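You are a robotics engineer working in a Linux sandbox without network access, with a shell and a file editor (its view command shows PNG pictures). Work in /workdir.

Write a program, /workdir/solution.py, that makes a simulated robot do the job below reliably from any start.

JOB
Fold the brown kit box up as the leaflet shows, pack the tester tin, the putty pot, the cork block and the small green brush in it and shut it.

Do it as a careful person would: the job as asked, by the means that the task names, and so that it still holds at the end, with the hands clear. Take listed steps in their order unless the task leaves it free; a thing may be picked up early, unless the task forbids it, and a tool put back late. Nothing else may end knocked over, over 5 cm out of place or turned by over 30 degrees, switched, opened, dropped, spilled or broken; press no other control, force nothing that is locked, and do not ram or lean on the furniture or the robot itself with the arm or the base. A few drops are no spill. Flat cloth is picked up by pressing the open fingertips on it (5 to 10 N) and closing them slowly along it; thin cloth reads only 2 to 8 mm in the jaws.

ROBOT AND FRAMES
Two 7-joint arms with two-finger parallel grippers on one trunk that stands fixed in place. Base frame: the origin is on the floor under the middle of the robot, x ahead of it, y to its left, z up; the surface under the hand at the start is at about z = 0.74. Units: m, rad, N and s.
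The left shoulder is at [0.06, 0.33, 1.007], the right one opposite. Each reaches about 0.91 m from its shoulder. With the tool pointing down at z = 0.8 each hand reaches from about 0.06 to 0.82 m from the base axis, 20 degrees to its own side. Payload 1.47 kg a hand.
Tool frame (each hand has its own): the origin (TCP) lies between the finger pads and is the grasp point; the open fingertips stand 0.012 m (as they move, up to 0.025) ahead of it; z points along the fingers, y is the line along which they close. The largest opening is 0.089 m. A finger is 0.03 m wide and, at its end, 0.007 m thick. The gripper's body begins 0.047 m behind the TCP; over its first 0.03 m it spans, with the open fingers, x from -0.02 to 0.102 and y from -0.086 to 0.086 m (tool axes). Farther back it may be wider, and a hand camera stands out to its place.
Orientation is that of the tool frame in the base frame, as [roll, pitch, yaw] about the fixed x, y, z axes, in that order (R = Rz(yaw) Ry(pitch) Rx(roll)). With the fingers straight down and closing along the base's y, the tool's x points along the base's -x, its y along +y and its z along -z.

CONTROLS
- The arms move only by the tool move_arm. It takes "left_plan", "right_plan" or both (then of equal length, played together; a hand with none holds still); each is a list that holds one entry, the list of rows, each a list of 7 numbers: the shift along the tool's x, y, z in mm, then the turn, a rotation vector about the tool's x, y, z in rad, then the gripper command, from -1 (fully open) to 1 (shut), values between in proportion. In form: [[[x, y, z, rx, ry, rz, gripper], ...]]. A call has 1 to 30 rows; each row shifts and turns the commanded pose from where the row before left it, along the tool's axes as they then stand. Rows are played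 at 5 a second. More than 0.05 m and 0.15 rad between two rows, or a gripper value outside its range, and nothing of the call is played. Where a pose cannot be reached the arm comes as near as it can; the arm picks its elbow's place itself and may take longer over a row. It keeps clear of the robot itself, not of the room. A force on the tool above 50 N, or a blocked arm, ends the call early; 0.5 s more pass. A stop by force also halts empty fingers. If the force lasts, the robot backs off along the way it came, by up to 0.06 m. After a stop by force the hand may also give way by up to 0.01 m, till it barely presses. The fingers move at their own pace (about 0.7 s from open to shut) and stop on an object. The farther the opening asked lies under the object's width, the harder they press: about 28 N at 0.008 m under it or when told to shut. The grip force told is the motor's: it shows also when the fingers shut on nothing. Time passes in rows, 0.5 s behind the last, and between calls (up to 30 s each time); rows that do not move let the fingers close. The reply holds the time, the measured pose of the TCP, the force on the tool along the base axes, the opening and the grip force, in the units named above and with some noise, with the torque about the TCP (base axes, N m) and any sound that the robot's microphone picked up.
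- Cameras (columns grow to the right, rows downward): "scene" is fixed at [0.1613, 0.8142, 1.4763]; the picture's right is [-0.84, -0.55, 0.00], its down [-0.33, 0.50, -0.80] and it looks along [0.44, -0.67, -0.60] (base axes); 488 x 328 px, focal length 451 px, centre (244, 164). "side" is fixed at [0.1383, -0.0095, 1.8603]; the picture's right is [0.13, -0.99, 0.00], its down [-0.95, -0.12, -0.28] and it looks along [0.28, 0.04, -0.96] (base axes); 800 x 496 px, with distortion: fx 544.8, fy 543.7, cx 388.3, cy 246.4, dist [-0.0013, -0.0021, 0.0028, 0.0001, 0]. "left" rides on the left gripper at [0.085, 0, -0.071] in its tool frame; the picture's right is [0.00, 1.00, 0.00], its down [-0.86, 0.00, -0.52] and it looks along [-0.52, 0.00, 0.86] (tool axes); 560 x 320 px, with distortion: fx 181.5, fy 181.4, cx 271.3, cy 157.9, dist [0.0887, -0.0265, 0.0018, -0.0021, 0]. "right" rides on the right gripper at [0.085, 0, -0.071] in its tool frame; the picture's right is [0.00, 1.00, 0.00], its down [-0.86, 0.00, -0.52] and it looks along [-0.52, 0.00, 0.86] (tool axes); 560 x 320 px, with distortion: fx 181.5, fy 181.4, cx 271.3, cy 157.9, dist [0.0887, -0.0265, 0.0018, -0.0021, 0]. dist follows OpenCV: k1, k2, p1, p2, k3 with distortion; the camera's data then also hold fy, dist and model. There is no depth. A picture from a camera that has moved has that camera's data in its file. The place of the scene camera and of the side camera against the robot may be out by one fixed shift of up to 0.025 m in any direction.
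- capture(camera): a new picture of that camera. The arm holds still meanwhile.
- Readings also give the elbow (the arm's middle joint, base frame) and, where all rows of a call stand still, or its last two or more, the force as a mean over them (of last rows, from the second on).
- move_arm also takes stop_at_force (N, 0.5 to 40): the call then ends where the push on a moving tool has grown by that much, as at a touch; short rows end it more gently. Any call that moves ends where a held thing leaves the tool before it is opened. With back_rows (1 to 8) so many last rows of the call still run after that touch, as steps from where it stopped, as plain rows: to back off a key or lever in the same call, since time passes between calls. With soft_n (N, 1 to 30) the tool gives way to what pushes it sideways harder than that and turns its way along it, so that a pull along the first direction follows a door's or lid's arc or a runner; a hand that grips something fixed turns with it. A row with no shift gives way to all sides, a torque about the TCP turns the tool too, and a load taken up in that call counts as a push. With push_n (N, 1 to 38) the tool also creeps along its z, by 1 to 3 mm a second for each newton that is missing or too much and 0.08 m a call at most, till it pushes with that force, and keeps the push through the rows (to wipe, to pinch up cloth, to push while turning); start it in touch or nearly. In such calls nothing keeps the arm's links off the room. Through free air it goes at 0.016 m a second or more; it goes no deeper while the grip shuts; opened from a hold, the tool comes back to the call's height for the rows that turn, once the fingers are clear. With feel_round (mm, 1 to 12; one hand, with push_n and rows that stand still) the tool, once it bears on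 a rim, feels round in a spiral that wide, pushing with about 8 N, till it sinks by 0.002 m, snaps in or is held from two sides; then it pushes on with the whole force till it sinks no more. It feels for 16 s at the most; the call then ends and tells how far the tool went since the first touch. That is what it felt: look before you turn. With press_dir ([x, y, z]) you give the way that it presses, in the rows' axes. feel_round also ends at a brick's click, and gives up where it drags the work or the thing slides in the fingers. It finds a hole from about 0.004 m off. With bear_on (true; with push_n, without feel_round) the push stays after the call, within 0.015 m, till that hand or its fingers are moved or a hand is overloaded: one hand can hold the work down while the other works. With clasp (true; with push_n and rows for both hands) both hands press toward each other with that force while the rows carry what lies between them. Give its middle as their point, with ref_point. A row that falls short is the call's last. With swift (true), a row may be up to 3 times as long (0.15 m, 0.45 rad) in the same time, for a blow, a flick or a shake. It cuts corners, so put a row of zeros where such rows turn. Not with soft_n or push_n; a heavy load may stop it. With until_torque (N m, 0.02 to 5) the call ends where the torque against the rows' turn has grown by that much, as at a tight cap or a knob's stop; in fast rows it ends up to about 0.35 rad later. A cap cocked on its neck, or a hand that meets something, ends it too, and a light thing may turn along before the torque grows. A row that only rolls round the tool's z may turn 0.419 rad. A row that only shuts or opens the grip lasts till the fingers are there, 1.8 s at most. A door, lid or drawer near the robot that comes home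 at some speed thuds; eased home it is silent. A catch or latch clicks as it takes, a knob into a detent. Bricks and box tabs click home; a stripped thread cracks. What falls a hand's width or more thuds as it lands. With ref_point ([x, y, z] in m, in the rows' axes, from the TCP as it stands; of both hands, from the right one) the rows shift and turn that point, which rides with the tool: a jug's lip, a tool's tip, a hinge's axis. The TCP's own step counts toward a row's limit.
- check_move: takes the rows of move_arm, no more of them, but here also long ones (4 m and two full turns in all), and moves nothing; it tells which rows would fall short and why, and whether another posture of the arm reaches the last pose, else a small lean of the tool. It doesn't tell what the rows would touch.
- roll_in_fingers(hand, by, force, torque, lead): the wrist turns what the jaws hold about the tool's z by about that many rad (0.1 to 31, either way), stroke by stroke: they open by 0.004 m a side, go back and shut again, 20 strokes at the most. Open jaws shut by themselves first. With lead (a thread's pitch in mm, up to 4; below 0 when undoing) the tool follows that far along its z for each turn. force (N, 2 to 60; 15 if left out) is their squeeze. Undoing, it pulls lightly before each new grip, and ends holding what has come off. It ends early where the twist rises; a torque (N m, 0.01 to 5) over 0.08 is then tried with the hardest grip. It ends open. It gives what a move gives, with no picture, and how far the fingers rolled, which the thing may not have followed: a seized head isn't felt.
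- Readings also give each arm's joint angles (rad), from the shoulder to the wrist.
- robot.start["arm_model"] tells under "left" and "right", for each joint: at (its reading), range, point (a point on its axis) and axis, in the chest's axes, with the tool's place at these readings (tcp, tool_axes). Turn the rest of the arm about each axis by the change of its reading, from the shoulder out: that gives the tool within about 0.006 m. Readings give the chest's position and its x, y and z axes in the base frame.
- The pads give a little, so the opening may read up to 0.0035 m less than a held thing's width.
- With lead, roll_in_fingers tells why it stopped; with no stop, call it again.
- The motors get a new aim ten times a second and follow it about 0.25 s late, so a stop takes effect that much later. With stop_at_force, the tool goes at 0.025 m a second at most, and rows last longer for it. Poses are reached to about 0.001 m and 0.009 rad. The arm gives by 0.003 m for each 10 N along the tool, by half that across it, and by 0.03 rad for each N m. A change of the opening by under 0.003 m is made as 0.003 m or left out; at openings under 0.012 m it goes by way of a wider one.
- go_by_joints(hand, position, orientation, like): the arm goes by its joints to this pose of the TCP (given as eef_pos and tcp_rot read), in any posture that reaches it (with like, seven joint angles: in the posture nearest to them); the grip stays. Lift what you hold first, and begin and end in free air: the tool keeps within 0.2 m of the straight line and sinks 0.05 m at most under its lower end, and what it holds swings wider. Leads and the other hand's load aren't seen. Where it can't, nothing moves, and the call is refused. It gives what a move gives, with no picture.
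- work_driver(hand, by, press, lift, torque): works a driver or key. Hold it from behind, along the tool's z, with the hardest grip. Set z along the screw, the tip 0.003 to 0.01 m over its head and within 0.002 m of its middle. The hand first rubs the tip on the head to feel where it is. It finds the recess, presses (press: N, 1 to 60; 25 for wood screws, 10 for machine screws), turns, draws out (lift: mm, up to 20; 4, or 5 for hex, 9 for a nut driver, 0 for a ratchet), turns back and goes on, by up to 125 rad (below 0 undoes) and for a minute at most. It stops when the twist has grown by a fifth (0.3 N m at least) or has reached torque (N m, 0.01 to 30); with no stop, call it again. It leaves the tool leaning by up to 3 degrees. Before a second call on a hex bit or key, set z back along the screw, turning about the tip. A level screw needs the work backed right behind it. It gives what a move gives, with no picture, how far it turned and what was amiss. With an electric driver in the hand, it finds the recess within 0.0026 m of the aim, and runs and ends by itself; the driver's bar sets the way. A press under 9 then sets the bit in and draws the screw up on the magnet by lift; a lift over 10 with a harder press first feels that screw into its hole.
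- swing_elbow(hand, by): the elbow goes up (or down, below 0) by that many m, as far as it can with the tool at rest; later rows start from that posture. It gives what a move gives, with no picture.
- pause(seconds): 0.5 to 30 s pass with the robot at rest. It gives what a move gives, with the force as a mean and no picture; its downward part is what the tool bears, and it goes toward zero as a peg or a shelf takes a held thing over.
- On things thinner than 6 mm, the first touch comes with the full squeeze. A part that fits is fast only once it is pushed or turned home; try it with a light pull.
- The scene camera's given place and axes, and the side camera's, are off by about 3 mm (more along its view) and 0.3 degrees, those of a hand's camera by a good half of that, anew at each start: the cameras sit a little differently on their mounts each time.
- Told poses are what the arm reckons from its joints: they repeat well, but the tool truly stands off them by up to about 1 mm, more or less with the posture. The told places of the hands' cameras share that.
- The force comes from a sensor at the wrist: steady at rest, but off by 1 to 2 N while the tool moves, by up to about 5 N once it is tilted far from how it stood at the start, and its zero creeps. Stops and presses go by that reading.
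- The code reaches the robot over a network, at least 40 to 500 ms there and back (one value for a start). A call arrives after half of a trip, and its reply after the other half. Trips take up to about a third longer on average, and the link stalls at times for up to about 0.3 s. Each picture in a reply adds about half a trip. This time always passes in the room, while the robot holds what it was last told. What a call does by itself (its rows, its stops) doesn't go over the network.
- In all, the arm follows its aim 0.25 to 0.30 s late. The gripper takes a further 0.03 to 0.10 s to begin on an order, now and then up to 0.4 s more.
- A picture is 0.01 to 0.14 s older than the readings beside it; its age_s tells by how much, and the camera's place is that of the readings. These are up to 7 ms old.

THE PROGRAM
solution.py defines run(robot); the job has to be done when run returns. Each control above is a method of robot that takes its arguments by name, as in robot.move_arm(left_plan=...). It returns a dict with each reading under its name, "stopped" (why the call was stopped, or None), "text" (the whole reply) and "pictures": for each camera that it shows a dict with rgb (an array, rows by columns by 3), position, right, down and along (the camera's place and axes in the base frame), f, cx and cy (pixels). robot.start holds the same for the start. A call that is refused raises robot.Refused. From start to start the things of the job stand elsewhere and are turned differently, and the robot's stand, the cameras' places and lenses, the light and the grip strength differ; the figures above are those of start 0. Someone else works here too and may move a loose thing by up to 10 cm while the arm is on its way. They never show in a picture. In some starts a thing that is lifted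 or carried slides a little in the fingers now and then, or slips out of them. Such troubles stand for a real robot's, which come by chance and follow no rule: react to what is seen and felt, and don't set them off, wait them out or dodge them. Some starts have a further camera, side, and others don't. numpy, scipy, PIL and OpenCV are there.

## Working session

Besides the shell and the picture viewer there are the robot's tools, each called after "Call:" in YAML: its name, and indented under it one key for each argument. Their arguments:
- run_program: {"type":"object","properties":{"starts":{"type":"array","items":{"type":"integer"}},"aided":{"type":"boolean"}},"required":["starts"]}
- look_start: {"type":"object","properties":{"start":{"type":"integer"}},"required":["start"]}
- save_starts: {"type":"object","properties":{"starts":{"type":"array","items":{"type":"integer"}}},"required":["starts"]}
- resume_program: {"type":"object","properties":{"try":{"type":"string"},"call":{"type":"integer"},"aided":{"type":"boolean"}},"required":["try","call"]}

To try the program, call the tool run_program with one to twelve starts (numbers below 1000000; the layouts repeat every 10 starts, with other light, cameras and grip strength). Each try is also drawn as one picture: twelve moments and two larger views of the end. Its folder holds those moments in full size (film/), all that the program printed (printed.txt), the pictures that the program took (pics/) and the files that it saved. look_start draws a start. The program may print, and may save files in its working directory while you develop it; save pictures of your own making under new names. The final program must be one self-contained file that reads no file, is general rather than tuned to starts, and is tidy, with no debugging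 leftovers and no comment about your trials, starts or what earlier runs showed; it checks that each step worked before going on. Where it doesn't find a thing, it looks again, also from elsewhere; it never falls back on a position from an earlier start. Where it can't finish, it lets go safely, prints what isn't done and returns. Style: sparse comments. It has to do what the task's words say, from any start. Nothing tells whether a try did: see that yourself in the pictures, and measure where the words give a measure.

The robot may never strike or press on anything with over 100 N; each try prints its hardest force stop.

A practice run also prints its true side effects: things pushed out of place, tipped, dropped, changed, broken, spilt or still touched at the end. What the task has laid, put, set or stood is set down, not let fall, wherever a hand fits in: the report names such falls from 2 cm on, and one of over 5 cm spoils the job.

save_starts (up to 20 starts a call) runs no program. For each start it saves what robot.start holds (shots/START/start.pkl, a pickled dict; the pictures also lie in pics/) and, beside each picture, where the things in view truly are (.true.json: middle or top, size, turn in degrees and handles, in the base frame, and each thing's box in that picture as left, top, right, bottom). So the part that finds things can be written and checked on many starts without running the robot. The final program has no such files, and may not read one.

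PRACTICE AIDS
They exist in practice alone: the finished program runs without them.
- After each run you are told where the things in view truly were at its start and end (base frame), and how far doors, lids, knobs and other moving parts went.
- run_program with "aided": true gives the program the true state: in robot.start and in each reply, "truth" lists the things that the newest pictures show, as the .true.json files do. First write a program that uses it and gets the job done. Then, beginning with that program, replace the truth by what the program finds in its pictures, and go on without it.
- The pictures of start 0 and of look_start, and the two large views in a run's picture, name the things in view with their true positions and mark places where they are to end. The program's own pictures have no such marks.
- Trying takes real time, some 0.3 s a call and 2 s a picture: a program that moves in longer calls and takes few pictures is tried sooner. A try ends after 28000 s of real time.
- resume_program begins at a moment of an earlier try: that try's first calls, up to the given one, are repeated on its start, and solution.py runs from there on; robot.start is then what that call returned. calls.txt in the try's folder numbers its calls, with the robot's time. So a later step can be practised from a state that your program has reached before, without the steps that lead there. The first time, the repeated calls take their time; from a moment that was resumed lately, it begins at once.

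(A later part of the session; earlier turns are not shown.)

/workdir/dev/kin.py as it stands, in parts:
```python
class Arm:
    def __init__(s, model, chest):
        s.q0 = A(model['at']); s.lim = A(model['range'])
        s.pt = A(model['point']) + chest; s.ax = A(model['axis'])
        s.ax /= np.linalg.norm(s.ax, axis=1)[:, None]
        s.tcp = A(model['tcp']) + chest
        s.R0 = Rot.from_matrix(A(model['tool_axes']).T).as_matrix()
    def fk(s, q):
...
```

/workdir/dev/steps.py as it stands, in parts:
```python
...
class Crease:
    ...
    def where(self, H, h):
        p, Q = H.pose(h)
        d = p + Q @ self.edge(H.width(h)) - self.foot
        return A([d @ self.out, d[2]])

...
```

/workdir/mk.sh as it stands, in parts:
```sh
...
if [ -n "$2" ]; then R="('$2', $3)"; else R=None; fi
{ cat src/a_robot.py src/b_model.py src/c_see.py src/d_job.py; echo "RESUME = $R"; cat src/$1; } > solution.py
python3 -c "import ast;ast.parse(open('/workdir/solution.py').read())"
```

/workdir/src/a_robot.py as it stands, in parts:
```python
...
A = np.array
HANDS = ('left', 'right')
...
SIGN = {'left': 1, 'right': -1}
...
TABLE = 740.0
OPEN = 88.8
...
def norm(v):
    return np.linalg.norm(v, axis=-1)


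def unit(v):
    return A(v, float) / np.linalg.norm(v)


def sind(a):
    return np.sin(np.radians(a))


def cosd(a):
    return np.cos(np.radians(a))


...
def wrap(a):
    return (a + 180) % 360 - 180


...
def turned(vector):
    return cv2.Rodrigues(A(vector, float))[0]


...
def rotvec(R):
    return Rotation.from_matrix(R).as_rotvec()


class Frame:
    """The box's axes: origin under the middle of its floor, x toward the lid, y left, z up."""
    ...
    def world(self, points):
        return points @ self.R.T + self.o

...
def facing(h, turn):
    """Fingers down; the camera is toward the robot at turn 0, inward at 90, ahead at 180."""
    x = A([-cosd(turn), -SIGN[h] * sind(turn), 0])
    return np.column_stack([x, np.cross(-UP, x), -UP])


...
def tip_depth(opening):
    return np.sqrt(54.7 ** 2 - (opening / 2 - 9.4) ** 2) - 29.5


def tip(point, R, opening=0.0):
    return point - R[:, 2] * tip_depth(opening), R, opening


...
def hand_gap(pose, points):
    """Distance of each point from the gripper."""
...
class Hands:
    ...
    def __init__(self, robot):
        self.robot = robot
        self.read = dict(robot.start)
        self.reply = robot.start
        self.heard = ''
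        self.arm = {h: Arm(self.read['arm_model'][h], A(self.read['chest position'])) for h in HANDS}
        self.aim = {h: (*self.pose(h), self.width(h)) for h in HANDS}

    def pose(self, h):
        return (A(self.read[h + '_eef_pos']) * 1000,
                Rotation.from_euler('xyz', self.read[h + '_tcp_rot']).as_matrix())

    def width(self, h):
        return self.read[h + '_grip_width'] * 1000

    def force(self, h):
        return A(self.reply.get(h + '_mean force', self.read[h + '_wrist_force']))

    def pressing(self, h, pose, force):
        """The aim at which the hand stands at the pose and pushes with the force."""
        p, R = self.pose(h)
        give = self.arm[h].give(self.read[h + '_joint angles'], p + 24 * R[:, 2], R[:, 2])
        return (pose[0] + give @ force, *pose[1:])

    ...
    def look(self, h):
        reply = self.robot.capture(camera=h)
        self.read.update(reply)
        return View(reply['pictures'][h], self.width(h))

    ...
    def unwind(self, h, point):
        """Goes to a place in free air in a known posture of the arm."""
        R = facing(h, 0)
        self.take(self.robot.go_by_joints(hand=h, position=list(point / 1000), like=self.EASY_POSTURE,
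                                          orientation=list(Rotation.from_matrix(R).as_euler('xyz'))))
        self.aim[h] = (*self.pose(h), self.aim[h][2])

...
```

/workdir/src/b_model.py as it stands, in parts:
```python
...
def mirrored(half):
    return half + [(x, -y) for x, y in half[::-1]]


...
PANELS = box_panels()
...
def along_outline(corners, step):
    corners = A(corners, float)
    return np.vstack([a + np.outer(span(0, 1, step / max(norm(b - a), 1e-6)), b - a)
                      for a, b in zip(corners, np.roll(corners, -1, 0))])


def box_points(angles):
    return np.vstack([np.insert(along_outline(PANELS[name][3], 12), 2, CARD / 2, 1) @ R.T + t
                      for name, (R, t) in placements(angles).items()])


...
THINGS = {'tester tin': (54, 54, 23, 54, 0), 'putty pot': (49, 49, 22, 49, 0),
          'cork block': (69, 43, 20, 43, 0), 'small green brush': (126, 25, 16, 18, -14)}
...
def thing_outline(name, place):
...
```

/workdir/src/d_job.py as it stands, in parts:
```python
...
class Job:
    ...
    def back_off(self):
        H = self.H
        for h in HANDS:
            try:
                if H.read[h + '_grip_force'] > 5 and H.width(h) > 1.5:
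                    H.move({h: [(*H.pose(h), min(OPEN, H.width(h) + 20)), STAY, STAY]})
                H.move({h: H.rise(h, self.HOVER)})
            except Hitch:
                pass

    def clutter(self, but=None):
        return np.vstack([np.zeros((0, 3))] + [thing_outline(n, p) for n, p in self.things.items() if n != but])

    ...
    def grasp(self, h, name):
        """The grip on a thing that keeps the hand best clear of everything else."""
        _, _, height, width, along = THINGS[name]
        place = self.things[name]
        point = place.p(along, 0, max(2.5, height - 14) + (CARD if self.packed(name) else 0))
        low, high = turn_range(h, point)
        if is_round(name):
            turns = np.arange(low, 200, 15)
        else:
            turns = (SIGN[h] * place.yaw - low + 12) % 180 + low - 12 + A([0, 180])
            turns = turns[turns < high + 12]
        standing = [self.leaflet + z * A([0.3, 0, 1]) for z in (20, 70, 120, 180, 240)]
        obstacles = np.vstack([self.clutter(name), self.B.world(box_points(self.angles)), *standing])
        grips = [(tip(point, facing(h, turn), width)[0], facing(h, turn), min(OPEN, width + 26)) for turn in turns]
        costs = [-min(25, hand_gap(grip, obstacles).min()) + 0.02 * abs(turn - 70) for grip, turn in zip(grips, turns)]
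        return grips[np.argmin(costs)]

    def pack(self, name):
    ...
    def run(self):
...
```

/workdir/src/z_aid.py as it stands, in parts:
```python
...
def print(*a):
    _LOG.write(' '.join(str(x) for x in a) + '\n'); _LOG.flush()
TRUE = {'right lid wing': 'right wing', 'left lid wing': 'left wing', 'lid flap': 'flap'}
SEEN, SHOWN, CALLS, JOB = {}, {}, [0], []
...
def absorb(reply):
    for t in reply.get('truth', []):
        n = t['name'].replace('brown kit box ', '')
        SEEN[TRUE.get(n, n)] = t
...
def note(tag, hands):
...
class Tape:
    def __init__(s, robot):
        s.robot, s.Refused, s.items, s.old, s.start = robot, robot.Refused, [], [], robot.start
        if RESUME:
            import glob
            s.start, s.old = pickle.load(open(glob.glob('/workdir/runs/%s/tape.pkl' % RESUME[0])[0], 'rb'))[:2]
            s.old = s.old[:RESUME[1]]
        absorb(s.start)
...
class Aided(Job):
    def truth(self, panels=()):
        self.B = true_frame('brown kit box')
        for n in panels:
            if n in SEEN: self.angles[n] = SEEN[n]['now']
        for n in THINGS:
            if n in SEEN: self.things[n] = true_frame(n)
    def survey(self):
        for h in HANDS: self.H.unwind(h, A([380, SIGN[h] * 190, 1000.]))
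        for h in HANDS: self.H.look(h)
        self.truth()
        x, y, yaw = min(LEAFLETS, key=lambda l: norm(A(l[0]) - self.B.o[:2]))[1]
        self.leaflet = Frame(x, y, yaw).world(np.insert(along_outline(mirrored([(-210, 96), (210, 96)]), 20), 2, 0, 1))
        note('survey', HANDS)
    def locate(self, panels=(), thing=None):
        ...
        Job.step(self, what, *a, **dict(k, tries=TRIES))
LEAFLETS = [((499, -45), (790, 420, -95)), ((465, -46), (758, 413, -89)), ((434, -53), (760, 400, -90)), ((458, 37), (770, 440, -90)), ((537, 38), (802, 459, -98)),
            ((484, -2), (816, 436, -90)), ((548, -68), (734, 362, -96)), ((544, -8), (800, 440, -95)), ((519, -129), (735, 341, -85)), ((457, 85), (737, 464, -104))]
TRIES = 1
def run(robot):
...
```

View /workdir/tmp/m.png

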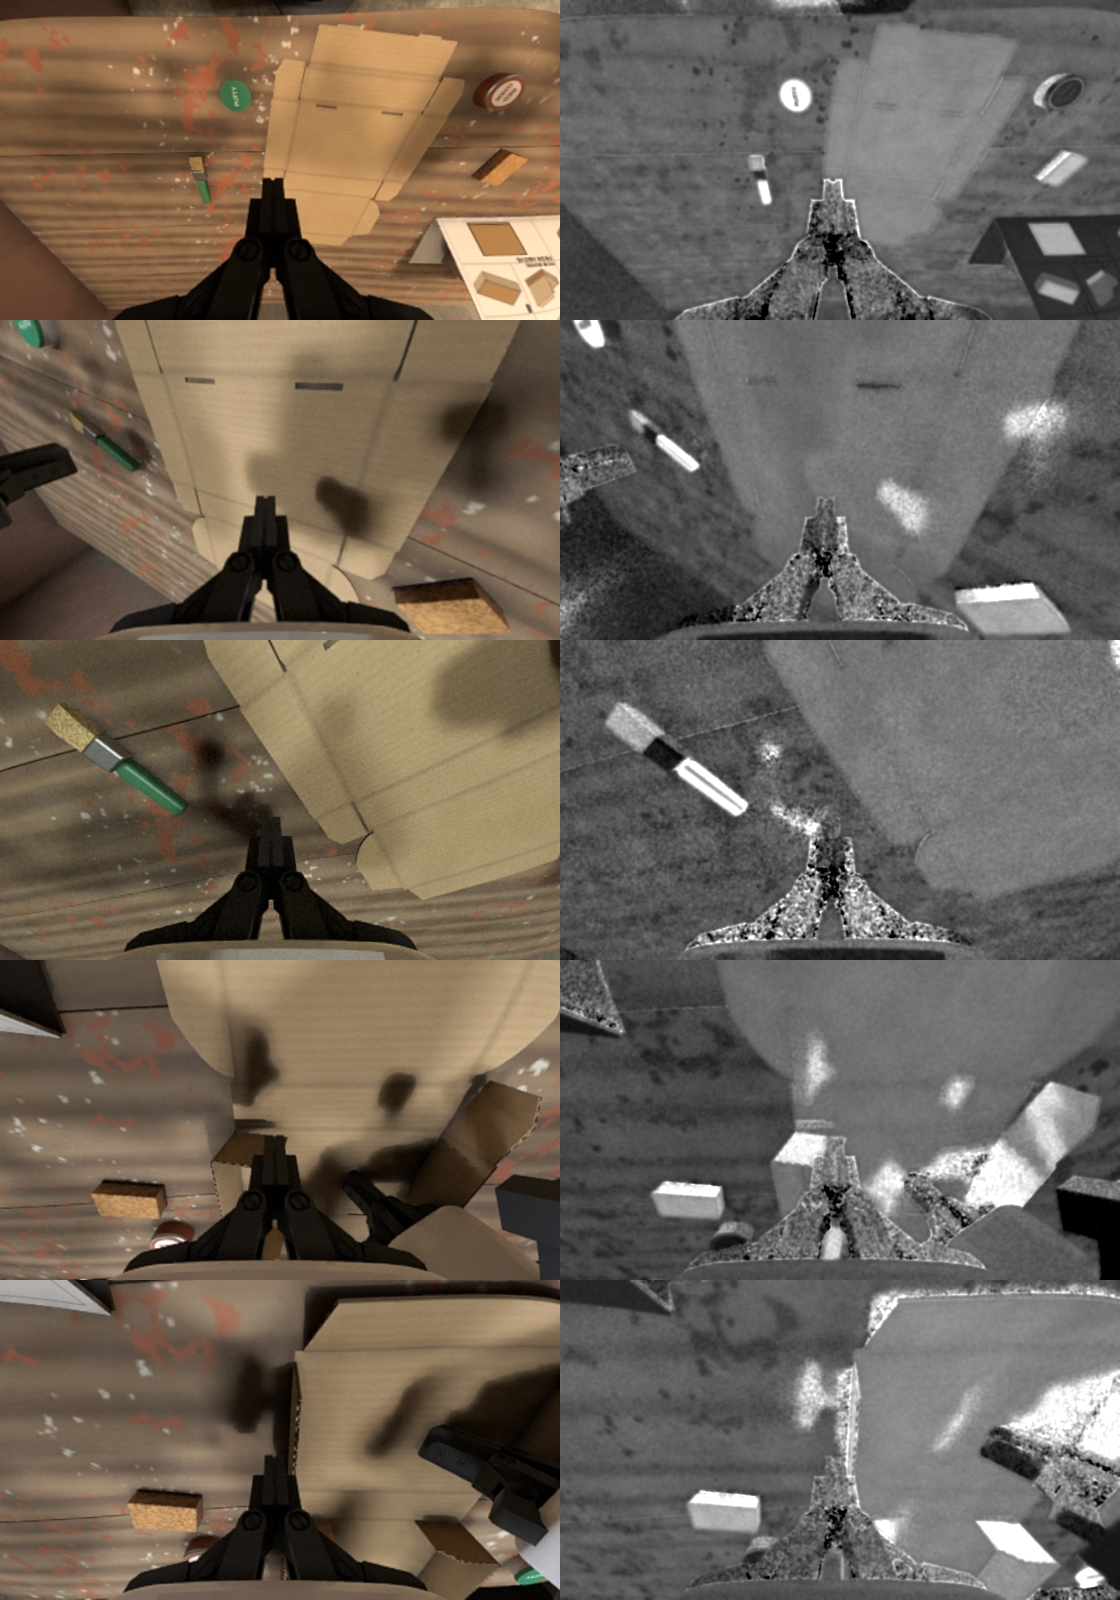

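```bash
cd /workdir && cat > src/c_see.py <<'E'


# Seeing

class View:
    """A hand camera's picture, with colour maps that tell the things from the table."""

    def __init__(self, picture, hands):
        self.origin = A(picture['position']) * 1000
        self.axes = A([picture['right'], picture['down'], picture['along']])
        self.focal = A([picture['f'], picture.get('fy', picture['f'])])
        self.centre = A([picture['cx'], picture['cy']])
        self.dist = A(picture.get('dist', np.zeros(5)), float)
        self.hands = hands
        rgb = cv2.GaussianBlur(np.float32(picture['rgb']), (0, 0), 0.8)
        level = np.median(rgb[..., 1])
        r, g, b = np.moveaxis(np.log(rgb + 0.12 * level), -1, 0)
        self.light, self.yellow, self.green, self.pale = (
            m - np.median(m) for m in (g, g - b - 0.4 * (r - g), g - r, b - r))

    def pixels(self, points):
        q = (points - self.origin) @ self.axes.T
        x, y = np.moveaxis(q[..., :2] / np.maximum(q[..., 2:], 1), -1, 0)
        k1, k2, p1, p2, k3 = self.dist
        r2 = x * x + y * y
        k = np.where(r2 < 3.2, 1 + r2 * (k1 + r2 * (k2 + r2 * k3)), 1e3)
        return np.stack([x * k + 2 * p1 * x * y + p2 * (r2 + 2 * x * x),
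                         y * k + 2 * p2 * x * y + p1 * (r2 + 2 * y * y)], -1) * self.focal + self.centre

    def sample(self, image, points):
        """The image's values where the points show; nan outside the picture."""
        uv = np.float32(self.pixels(points)).reshape(-1, points.shape[-2], 2)
        return cv2.remap(image, uv, None, cv2.INTER_LINEAR, borderValue=np.nan).reshape(points.shape[:-1])


def table_grid(xs, ys, z=0):
    return np.stack(np.meshgrid(xs, ys, [TABLE + z], indexing='ij'), -1)[:, :, 0]


def find_leaflet(views):
    """Points of the table that the leaflet stands on or hides."""
    grid = table_grid(np.arange(450, 900, 15), np.arange(-600, 601, 15))
    covered = np.zeros(grid.shape[:2], bool)
    for view in views:
        paper = np.uint8((view.pale > 0.18) & (view.light > 0.25))
        paper = cv2.morphologyEx(paper, cv2.MORPH_OPEN, np.ones((3, 3)))
        paper = cv2.morphologyEx(paper, cv2.MORPH_CLOSE, np.ones((5, 5)))
        _, labels, stats, _ = cv2.connectedComponentsWithStats(paper)
        big = np.float32((stats[:, cv2.CC_STAT_AREA] > 1500)[labels] & (labels > 0))
        covered |= view.sample(big, grid) > 0.5
    return grid[covered & ~ndimage.binary_erosion(covered)]
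E
python3 - <<'E'
import re
s=open('/workdir/src/a_robot.py').read()
s=s.replace("return View(reply['pictures'][h], self.width(h))","return View(reply['pictures'][h], [(*self.pose(k), self.width(k)) for k in HANDS])")
open('/workdir/src/a_robot.py','w').write(s)
s=open('/workdir/src/z_aid.py').read()
a=s.index("        for h in HANDS: self.H.look(h)\n        self.truth()\n"); b=s.index("        note('survey'")
s=s[:a]+"        self.leaflet = find_leaflet([self.H.look(h) for h in HANDS])\n        self.truth()\n"+s[b:]
a=s.index("LEAFLETS = "); b=s.index("TRIES = 1")
s=s[:a]+s[b:]
open('/workdir/src/z_aid.py','w').write(s)
E
cat > dev/lib.py <<'E'
import pickle,glob,sys,os
for f in ('a_robot','b_model','c_see','d_job'): exec(compile(open('/workdir/src/%s.py'%f).read(),f,'exec'))
np.set_printoptions(precision=1,suppress=True,linewidth=190)
TRUE = {'right lid wing': 'right wing', 'left lid wing': 'left wing', 'lid flap': 'flap'}
def load(run):
    """-> start, list of (call, camera, View, rgb, truth dict, readings)"""
    d=pickle.load(open(glob.glob('/workdir/runs/%s/tape.pkl'%run)[0],'rb')); s,it=d[:2]
    read=dict(s); seen={}; out=[]
    def absorb(r):
        for t in r.get('truth',[]):
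            n=t['name'].replace('brown kit box ',''); seen[TRUE.get(n,n)]=t
    absorb(s)
    for i,(n,k,r) in enumerate(it):
        read.update(r); absorb(r)
        if n=='capture' and k['camera'] in HANDS:
            hands=[(A(read[h+'_eef_pos'])*1000,Rotation.from_euler('xyz',read[h+'_tcp_rot']).as_matrix(),read[h+'_grip_width']*1000) for h in HANDS]
            p=r['pictures'][k['camera']]
            out.append((i+1,k['camera'],View(p,hands),p['rgb'],dict(seen)))
    return s,out,(d[2] if len(d)>2 else None)
def tframe(seen,n='brown kit box'):
    t=seen[n]; return Frame(t['centre'][0]*1000,t['centre'][1]*1000,wrap(t['yaw']+(90 if n=='brown kit box' else 0)))
E
cat > tmp/t1.py <<'E'
exec(open('/workdir/dev/lib.py').read())
ims=[]; L={}
for st in range(20,30):
    s,V,_=load('042_start%d'%st)
    pts=find_leaflet([v[2] for v in V[:2]])
    seen=V[-1][4]; B=tframe(seen)
    L[st%10]=(pts,{n:tframe(seen,n).pose for n in list(THINGS)+['brown kit box']},s)
    im=np.full((300,320,3),255,np.uint8)
    P=lambda p:(int(160-p[1]/3.5),int(300-(p[0]-100)/3))
    for p in pts: cv2.circle(im,P(p),1,(255,0,0),-1)
    for p in B.world(box_points(dict.fromkeys(PANELS,0))): cv2.circle(im,P(p),1,(0,120,200),-1)
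    for n in THINGS:
        for p in thing_outline(n,tframe(seen,n)): cv2.circle(im,P(p),1,(0,150,0),-1)
    if 'box leaflet' in seen:
        for p in tframe(seen,'box leaflet').world(np.insert(along_outline(mirrored([(-210, 96), (210, 96)]), 10), 2, 0, 1)): cv2.circle(im,P(p),1,(0,0,255),-1)
    cv2.putText(im,str(st%10),(5,20),0,.7,(0,0,0),2); cv2.rectangle(im,(0,0),(319,299),(0,0,0))
    ims.append(im)
for k in L: L[k]=(L[k][0],L[k][1],{a:b for a,b in L[k][2].items() if a!='pictures'})
pickle.dump(L,open('/workdir/tmp/layouts.pkl','wb'))
cv2.imwrite('/workdir/tmp/m.png',np.vstack([np.hstack(ims[:5]),np.hstack(ims[5:])]))
E
python3 tmp/t1.py
```

```text
(no output)
```

View /workdir/tmp/m.png

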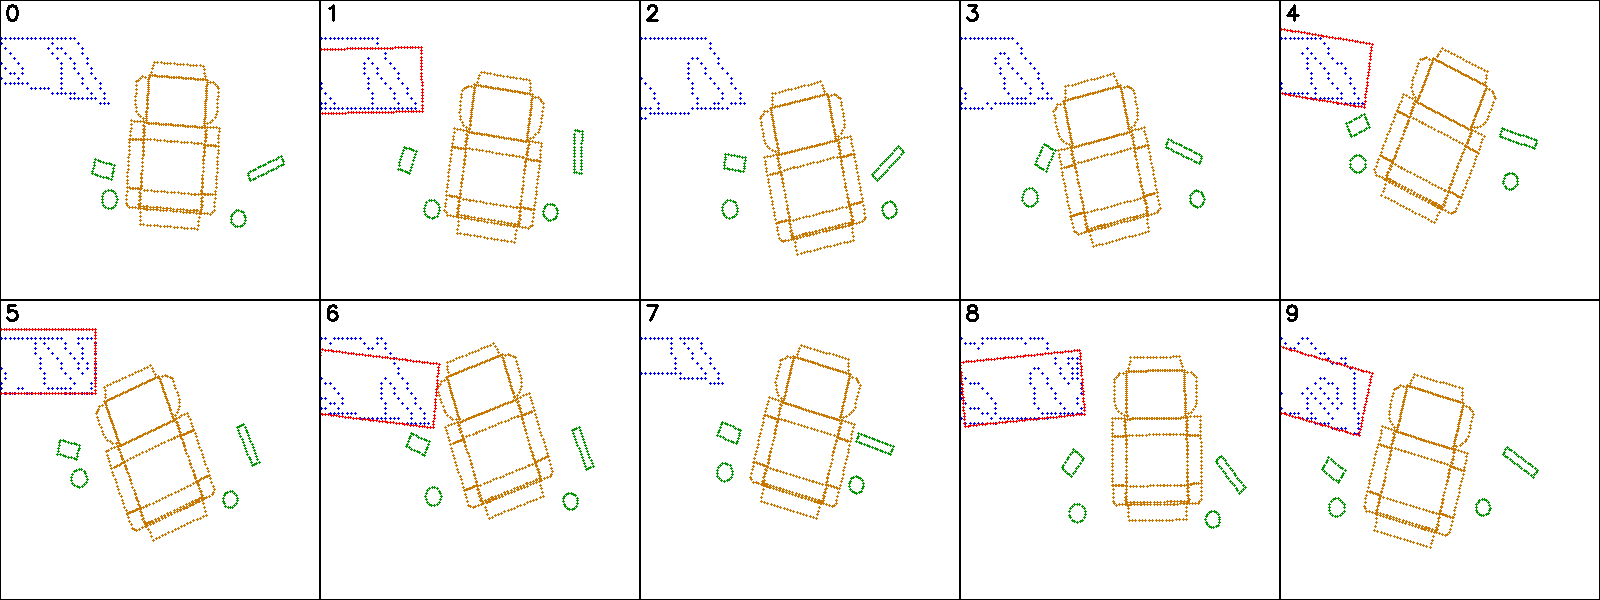

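```bash
cd /workdir && python3 - <<'E'
s=open('src/c_see.py').read()
s=s.replace("    return grid[covered & ~ndimage","    covered = np.maximum.accumulate(covered)\n    return grid[covered & ~ndimage")
open('src/c_see.py','w').write(s)
s=open('src/d_job.py').read()
s=s.replace("""        grips = [(tip(point, facing(h, turn), width)[0], facing(h, turn), min(OPEN, width + 26)) for turn in turns]
        costs = [-min(25, hand_gap(grip, obstacles).min()) + 0.02 * abs(turn - 70) for grip, turn in zip(grips, turns)]
        return grips[np.argmin(costs)]
""","""        grips = []
        for turn in turns:
            for spare in (26, 17):
                grip = (*tip(point, facing(h, turn), width)[:2], width + spare)
                crowding = np.maximum(0, 12 - np.sort(hand_gap(grip, obstacles))[:5]).sum()
                grips.append((crowding + 0.02 * abs(turn - 70) - 0.2 * spare, grip))
        return min(grips, key=lambda g: g[0])[1]
""")
open('src/d_job.py','w').write(s)
E
python3 tmp/t1.py
cat > dev/dry.py <<'E'
exec(open('/workdir/dev/lib.py').read())
import builtins
L=pickle.load(open('/workdir/tmp/layouts.pkl','rb'))
class K:
    def __init__(s,m,chest):
        s.q0=A(m['at']); s.lim=A(m['range']); s.pt=A(m['point'])+chest; s.ax=A([unit(a) for a in m['axis']]); s.tcp=A(m['tcp'])+chest
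        s.R0=Rotation.from_matrix(A(m['tool_axes']).T).as_matrix()
    def fk(s,q):
        R,t=np.eye(3),np.zeros(3); pts,axes=[],[]
        for p,a,d in zip(s.pt,s.ax,q-s.q0):
            pts.append(R@p+t); axes.append(R@a); Q=turned(a*d); t=R@(p-Q@p)+t; R=R@Q
        p=R@s.tcp+t; pts,axes=A(pts),A(axes)
        return p,R@s.R0,np.vstack([np.cross(axes,p-pts).T,axes.T]),pts
    def ik(s,q,p,R,n=3):
        for k in range(n):
            pp,RR,J,_=s.fk(q); e=np.r_[p-pp,cv2.Rodrigues(R@RR.T)[0][:,0]]
            if norm(e)<2e-4: break
            W=np.ones(7)
            for _ in range(2):
                dq=(J*W).T@np.linalg.solve((J*W)@J.T+1e-5*np.eye(6),e)
                hit=(q+dq<s.lim[:,0])|(q+dq>s.lim[:,1])
                if not hit.any(): break
                W[hit]=0
            q=np.clip(q+dq*min(1,.3/max(abs(dq).max(),1e-9)),*s.lim.T)
        return q
def shell(pose):
    p,R,w=pose; d=tip_depth(w)
    P=[(x,s*y,z) for s in(1,-1) for x0,x1,y,z in((-15,15,w/2+6,d),(-15,15,w/2+13,d-35),(-20,20,w/2+37,d-59),(-20,20,min(86,w/2+52),d-90),(60,102,25,-47),(60,102,25,-100)) for x in(x0,x1)]
    P+=[(50*cosd(a),50*sind(a),z) for a in range(0,360,45) for z in(-100,-150,-200,-250)]
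    return A(P)@R.T+p
class Fake:
    Refused=RuntimeError
    def __init__(s,start):
        s.start=start; s.k={h:K(start['arm_model'][h],A(start['chest position'])) for h in HANDS}
        s.q={h:A(start[h+'_joint angles']) for h in HANDS}; s.w=dict.fromkeys(HANDS,OPEN); s.t=0; s.n=0
        s.cmd={h:s.k[h].fk(s.q[h])[:2] for h in HANDS}; s.reset()
    def reset(s): s.m=dict(j7l=0,j7r=0,err=0,hh=999,leaf=999,item=999,j6=9,j4=9,x=999,j135=0)
    def reply(s):
        r={'t':s.t,'text':'','stopped':None}; s.n+=1
        for h in HANDS:
            p,R=s.cmd[h]
            r.update({h+'_eef_pos':p,h+'_tcp_rot':Rotation.from_matrix(R).as_euler('xyz'),h+'_wrist_force':[0,0,0],h+'_grip_width':s.w[h]/1000,h+'_grip_force':0,h+'_joint angles':s.q[h]})
        return r
    def pause(s,seconds): s.t+=seconds+.3; return s.reply()
    def go_by_joints(s,hand,position,orientation,like):
        s.cmd[hand]=(A(position),Rotation.from_euler('xyz',orientation).as_matrix())
        s.q[hand]=s.k[hand].ik(A(like),*s.cmd[hand],30); s.t+=3; return s.reply()
    def move_arm(s,left_plan=None,right_plan=None,swift=False):
        plans={h:p[0] for h,p in(('left',left_plan),('right',right_plan)) if p}
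        n=len(list(plans.values())[0]); s.t+=.9+.2*n; m=s.m
        for i in range(n):
            for h,rows in plans.items():
                row=A(rows[i]); p0,R0=s.cmd[h]; s.w[h]=(1-row[6])/2*OPEN
                assert norm(row[:3])<=(150 if swift else 50) and norm(row[3:6])<=(.45 if swift else .15)
                k=max(1,int(np.ceil(max(norm(row[:3])/45,norm(row[3:6])/.19))))
                for j in range(1,k+1):
                    s.cmd[h]=(p0+R0@row[:3]/1000*j/k,R0@turned(row[3:6]*j/k)); s.q[h]=s.k[h].ik(s.q[h],*s.cmd[h],5)
                p,R,_,pts=s.k[h].fk(s.q[h]); q=s.q[h]
                m['err']=max(m['err'],1000*norm(p-s.cmd[h][0])+200*norm(rotvec(R.T@s.cmd[h][1])))
                if abs(q[6])>abs(m['j7'+h[0]]): m['j7'+h[0]]=q[6]
                m['j6']=min(m['j6'],q[5]); m['j4']=min(m['j4'],q[3]); m['x']=min(m['x'],1000*np.hypot(*pts[5][:2])); m['j135']=max(m['j135'],abs(q[[0,2,4]]).max())
            P={h:(s.cmd[h][0]*1000,s.cmd[h][1],s.w[h]) for h in HANDS}
            m['hh']=min(m['hh'],hand_gap(P['left'],shell(P['right'])).min(),hand_gap(P['right'],shell(P['left'])).min())
            m['leaf']=min(m['leaf'],hand_gap(P['left'],s.leaf).min())
            c=s.J.clutter(s.cur)
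            if len(c): m['item']=min(m['item'],*[hand_gap(P[h],c).min() for h in HANDS])
        return s.reply()
def expect(c,o): pass
class Dry(Job):
    def survey(self):
        for h in HANDS: self.H.unwind(h, A([380, SIGN[h] * 190, 1000.]))
        pts,T,_=L[self.lay]; self.leaflet=pts; self.B=Frame(*T['brown kit box']); self.things={n:Frame(*T[n]) for n in THINGS}
        self.H.robot.leaf=np.vstack([pts+z*A([.36,0,1]) for z in range(0,266,33)]); self.H.robot.J=self
    def locate(self,*a,**k): self.H.robot.t+=1
    def step(self,what,*a,**k):
        F=self.H.robot; F.reset(); F.cur=what[12:] if what.startswith('packing') else None; t0=F.t
        Job.step(self,what,*a,**k); m=F.m
        flag=max(abs(m['j7l']),abs(m['j7r']))>2.85 or m['err']>2 or m['hh']<20 or m['leaf']<15 or m['item']<3 or m['j135']>2.9 or m['j6']<-1.5 or m['x']<220
        if flag or VERB or what.startswith('slid'): print('  %-22s %3.0fs j7 %5.2f %5.2f err %3.0f hh %3.0f leaf %3.0f item %3.0f j6 %.1f j4 %.1f j135 %.1f wr %.0f'%(what[-22:],F.t-t0,*[m[k] for k in 'j7l j7r err hh leaf item j6 j4 j135 x'.split()]), self.B.pose if what.startswith('slid') else '')
VERB='-v' in sys.argv
for lay in [int(a) for a in sys.argv[1:] if a!='-v']:
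    F=Fake(L[lay][2]); J=Dry(F); J.lay=lay; print('layout',lay,L[lay][1]['brown kit box'])
    J.run(); print('  total',round(F.t),'calls',F.n)
E
time python3 dev/dry.py 0 -v
```

```text
layout 0 [499. -45.  -4.]
  folding the right side  25s j7 -2.54 -2.99 err   0 hh  29 leaf 162 item  54 j6 0.5 j4 2.0 j135 1.0 wr 393 
  folding the left side   25s j7 -2.95 -2.77 err   0 hh  28 leaf 149 item  12 j6 0.5 j4 1.9 j135 1.2 wr 402 
  folding the left ears   19s j7 -2.93 -0.43 err   0 hh  26 leaf  69 item  34 j6 0.5 j4 1.4 j135 1.2 wr 331 
  folding the right ears  22s j7 -2.82 -3.04 err   0 hh  27 leaf 142 item  58 j6 0.5 j4 1.7 j135 1.5 wr 343 
  nt wall into its slots  41s j7  1.75 -2.93 err   0 hh   0 leaf 141 item  28 j6 0.6 j4 1.9 j135 2.6 wr 231 
  sliding the box         13s j7  2.27 -3.03 err   0 hh  87 leaf 141 item  44 j6 0.4 j4 1.8 j135 2.6 wr 252 [ 390.  -105.    -2.3]
  folding the flap        23s j7  2.28 -2.46 err   0 hh   2 leaf 177 item 133 j6 0.6 j4 1.0 j135 3.0 wr 285 
  folding the right wing  26s j7 -1.60 -3.05 err   0 hh  26 leaf 155 item  65 j6 0.6 j4 1.0 j135 3.0 wr 421 
  folding the left wing   25s j7 -2.14 -2.95 err   0 hh  25 leaf 108 item  96 j6 0.8 j4 1.3 j135 3.1 wr 433 
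  sliding the box         13s j7  2.66 -2.91 err   0 hh 123 leaf 136 item  45 j6 0.3 j4 1.5 j135 3.0 wr 300 [470. -45.  -2.]
  raising the back wall   23s j7  2.23 -2.91 err   0 hh  27 leaf 227 item  88 j6 -0.9 j4 1.2 j135 2.9 wr 348 
  packing the tester tin  17s j7 -1.67 -3.01 err   0 hh  68 leaf 184 item  22 j6 1.0 j4 1.9 j135 2.7 wr 438 
  packing the putty pot   17s j7 -1.88 -3.01 err   0 hh  68 leaf 231 item  58 j6 0.6 j4 1.9 j135 2.6 wr 367 
  packing the cork block  19s j7 -1.88 -2.94 err   0 hh  22 leaf 127 item   5 j6 1.0 j4 1.8 j135 2.9 wr 400 
   the small green brush  17s j7 -1.89 -2.94 err   0 hh  13 leaf 255 item   6 j6 0.6 j4 1.8 j135 3.0 wr 440 
  shutting the lid        36s j7 -1.89 -1.11 err   0 hh  13 leaf 256 item  14 j6 0.5 j4 1.1 j135 3.0 wr 290 
  total 366 calls 144
real	0m3.720s
user	0m3.663s
sys	0m0.252s
```

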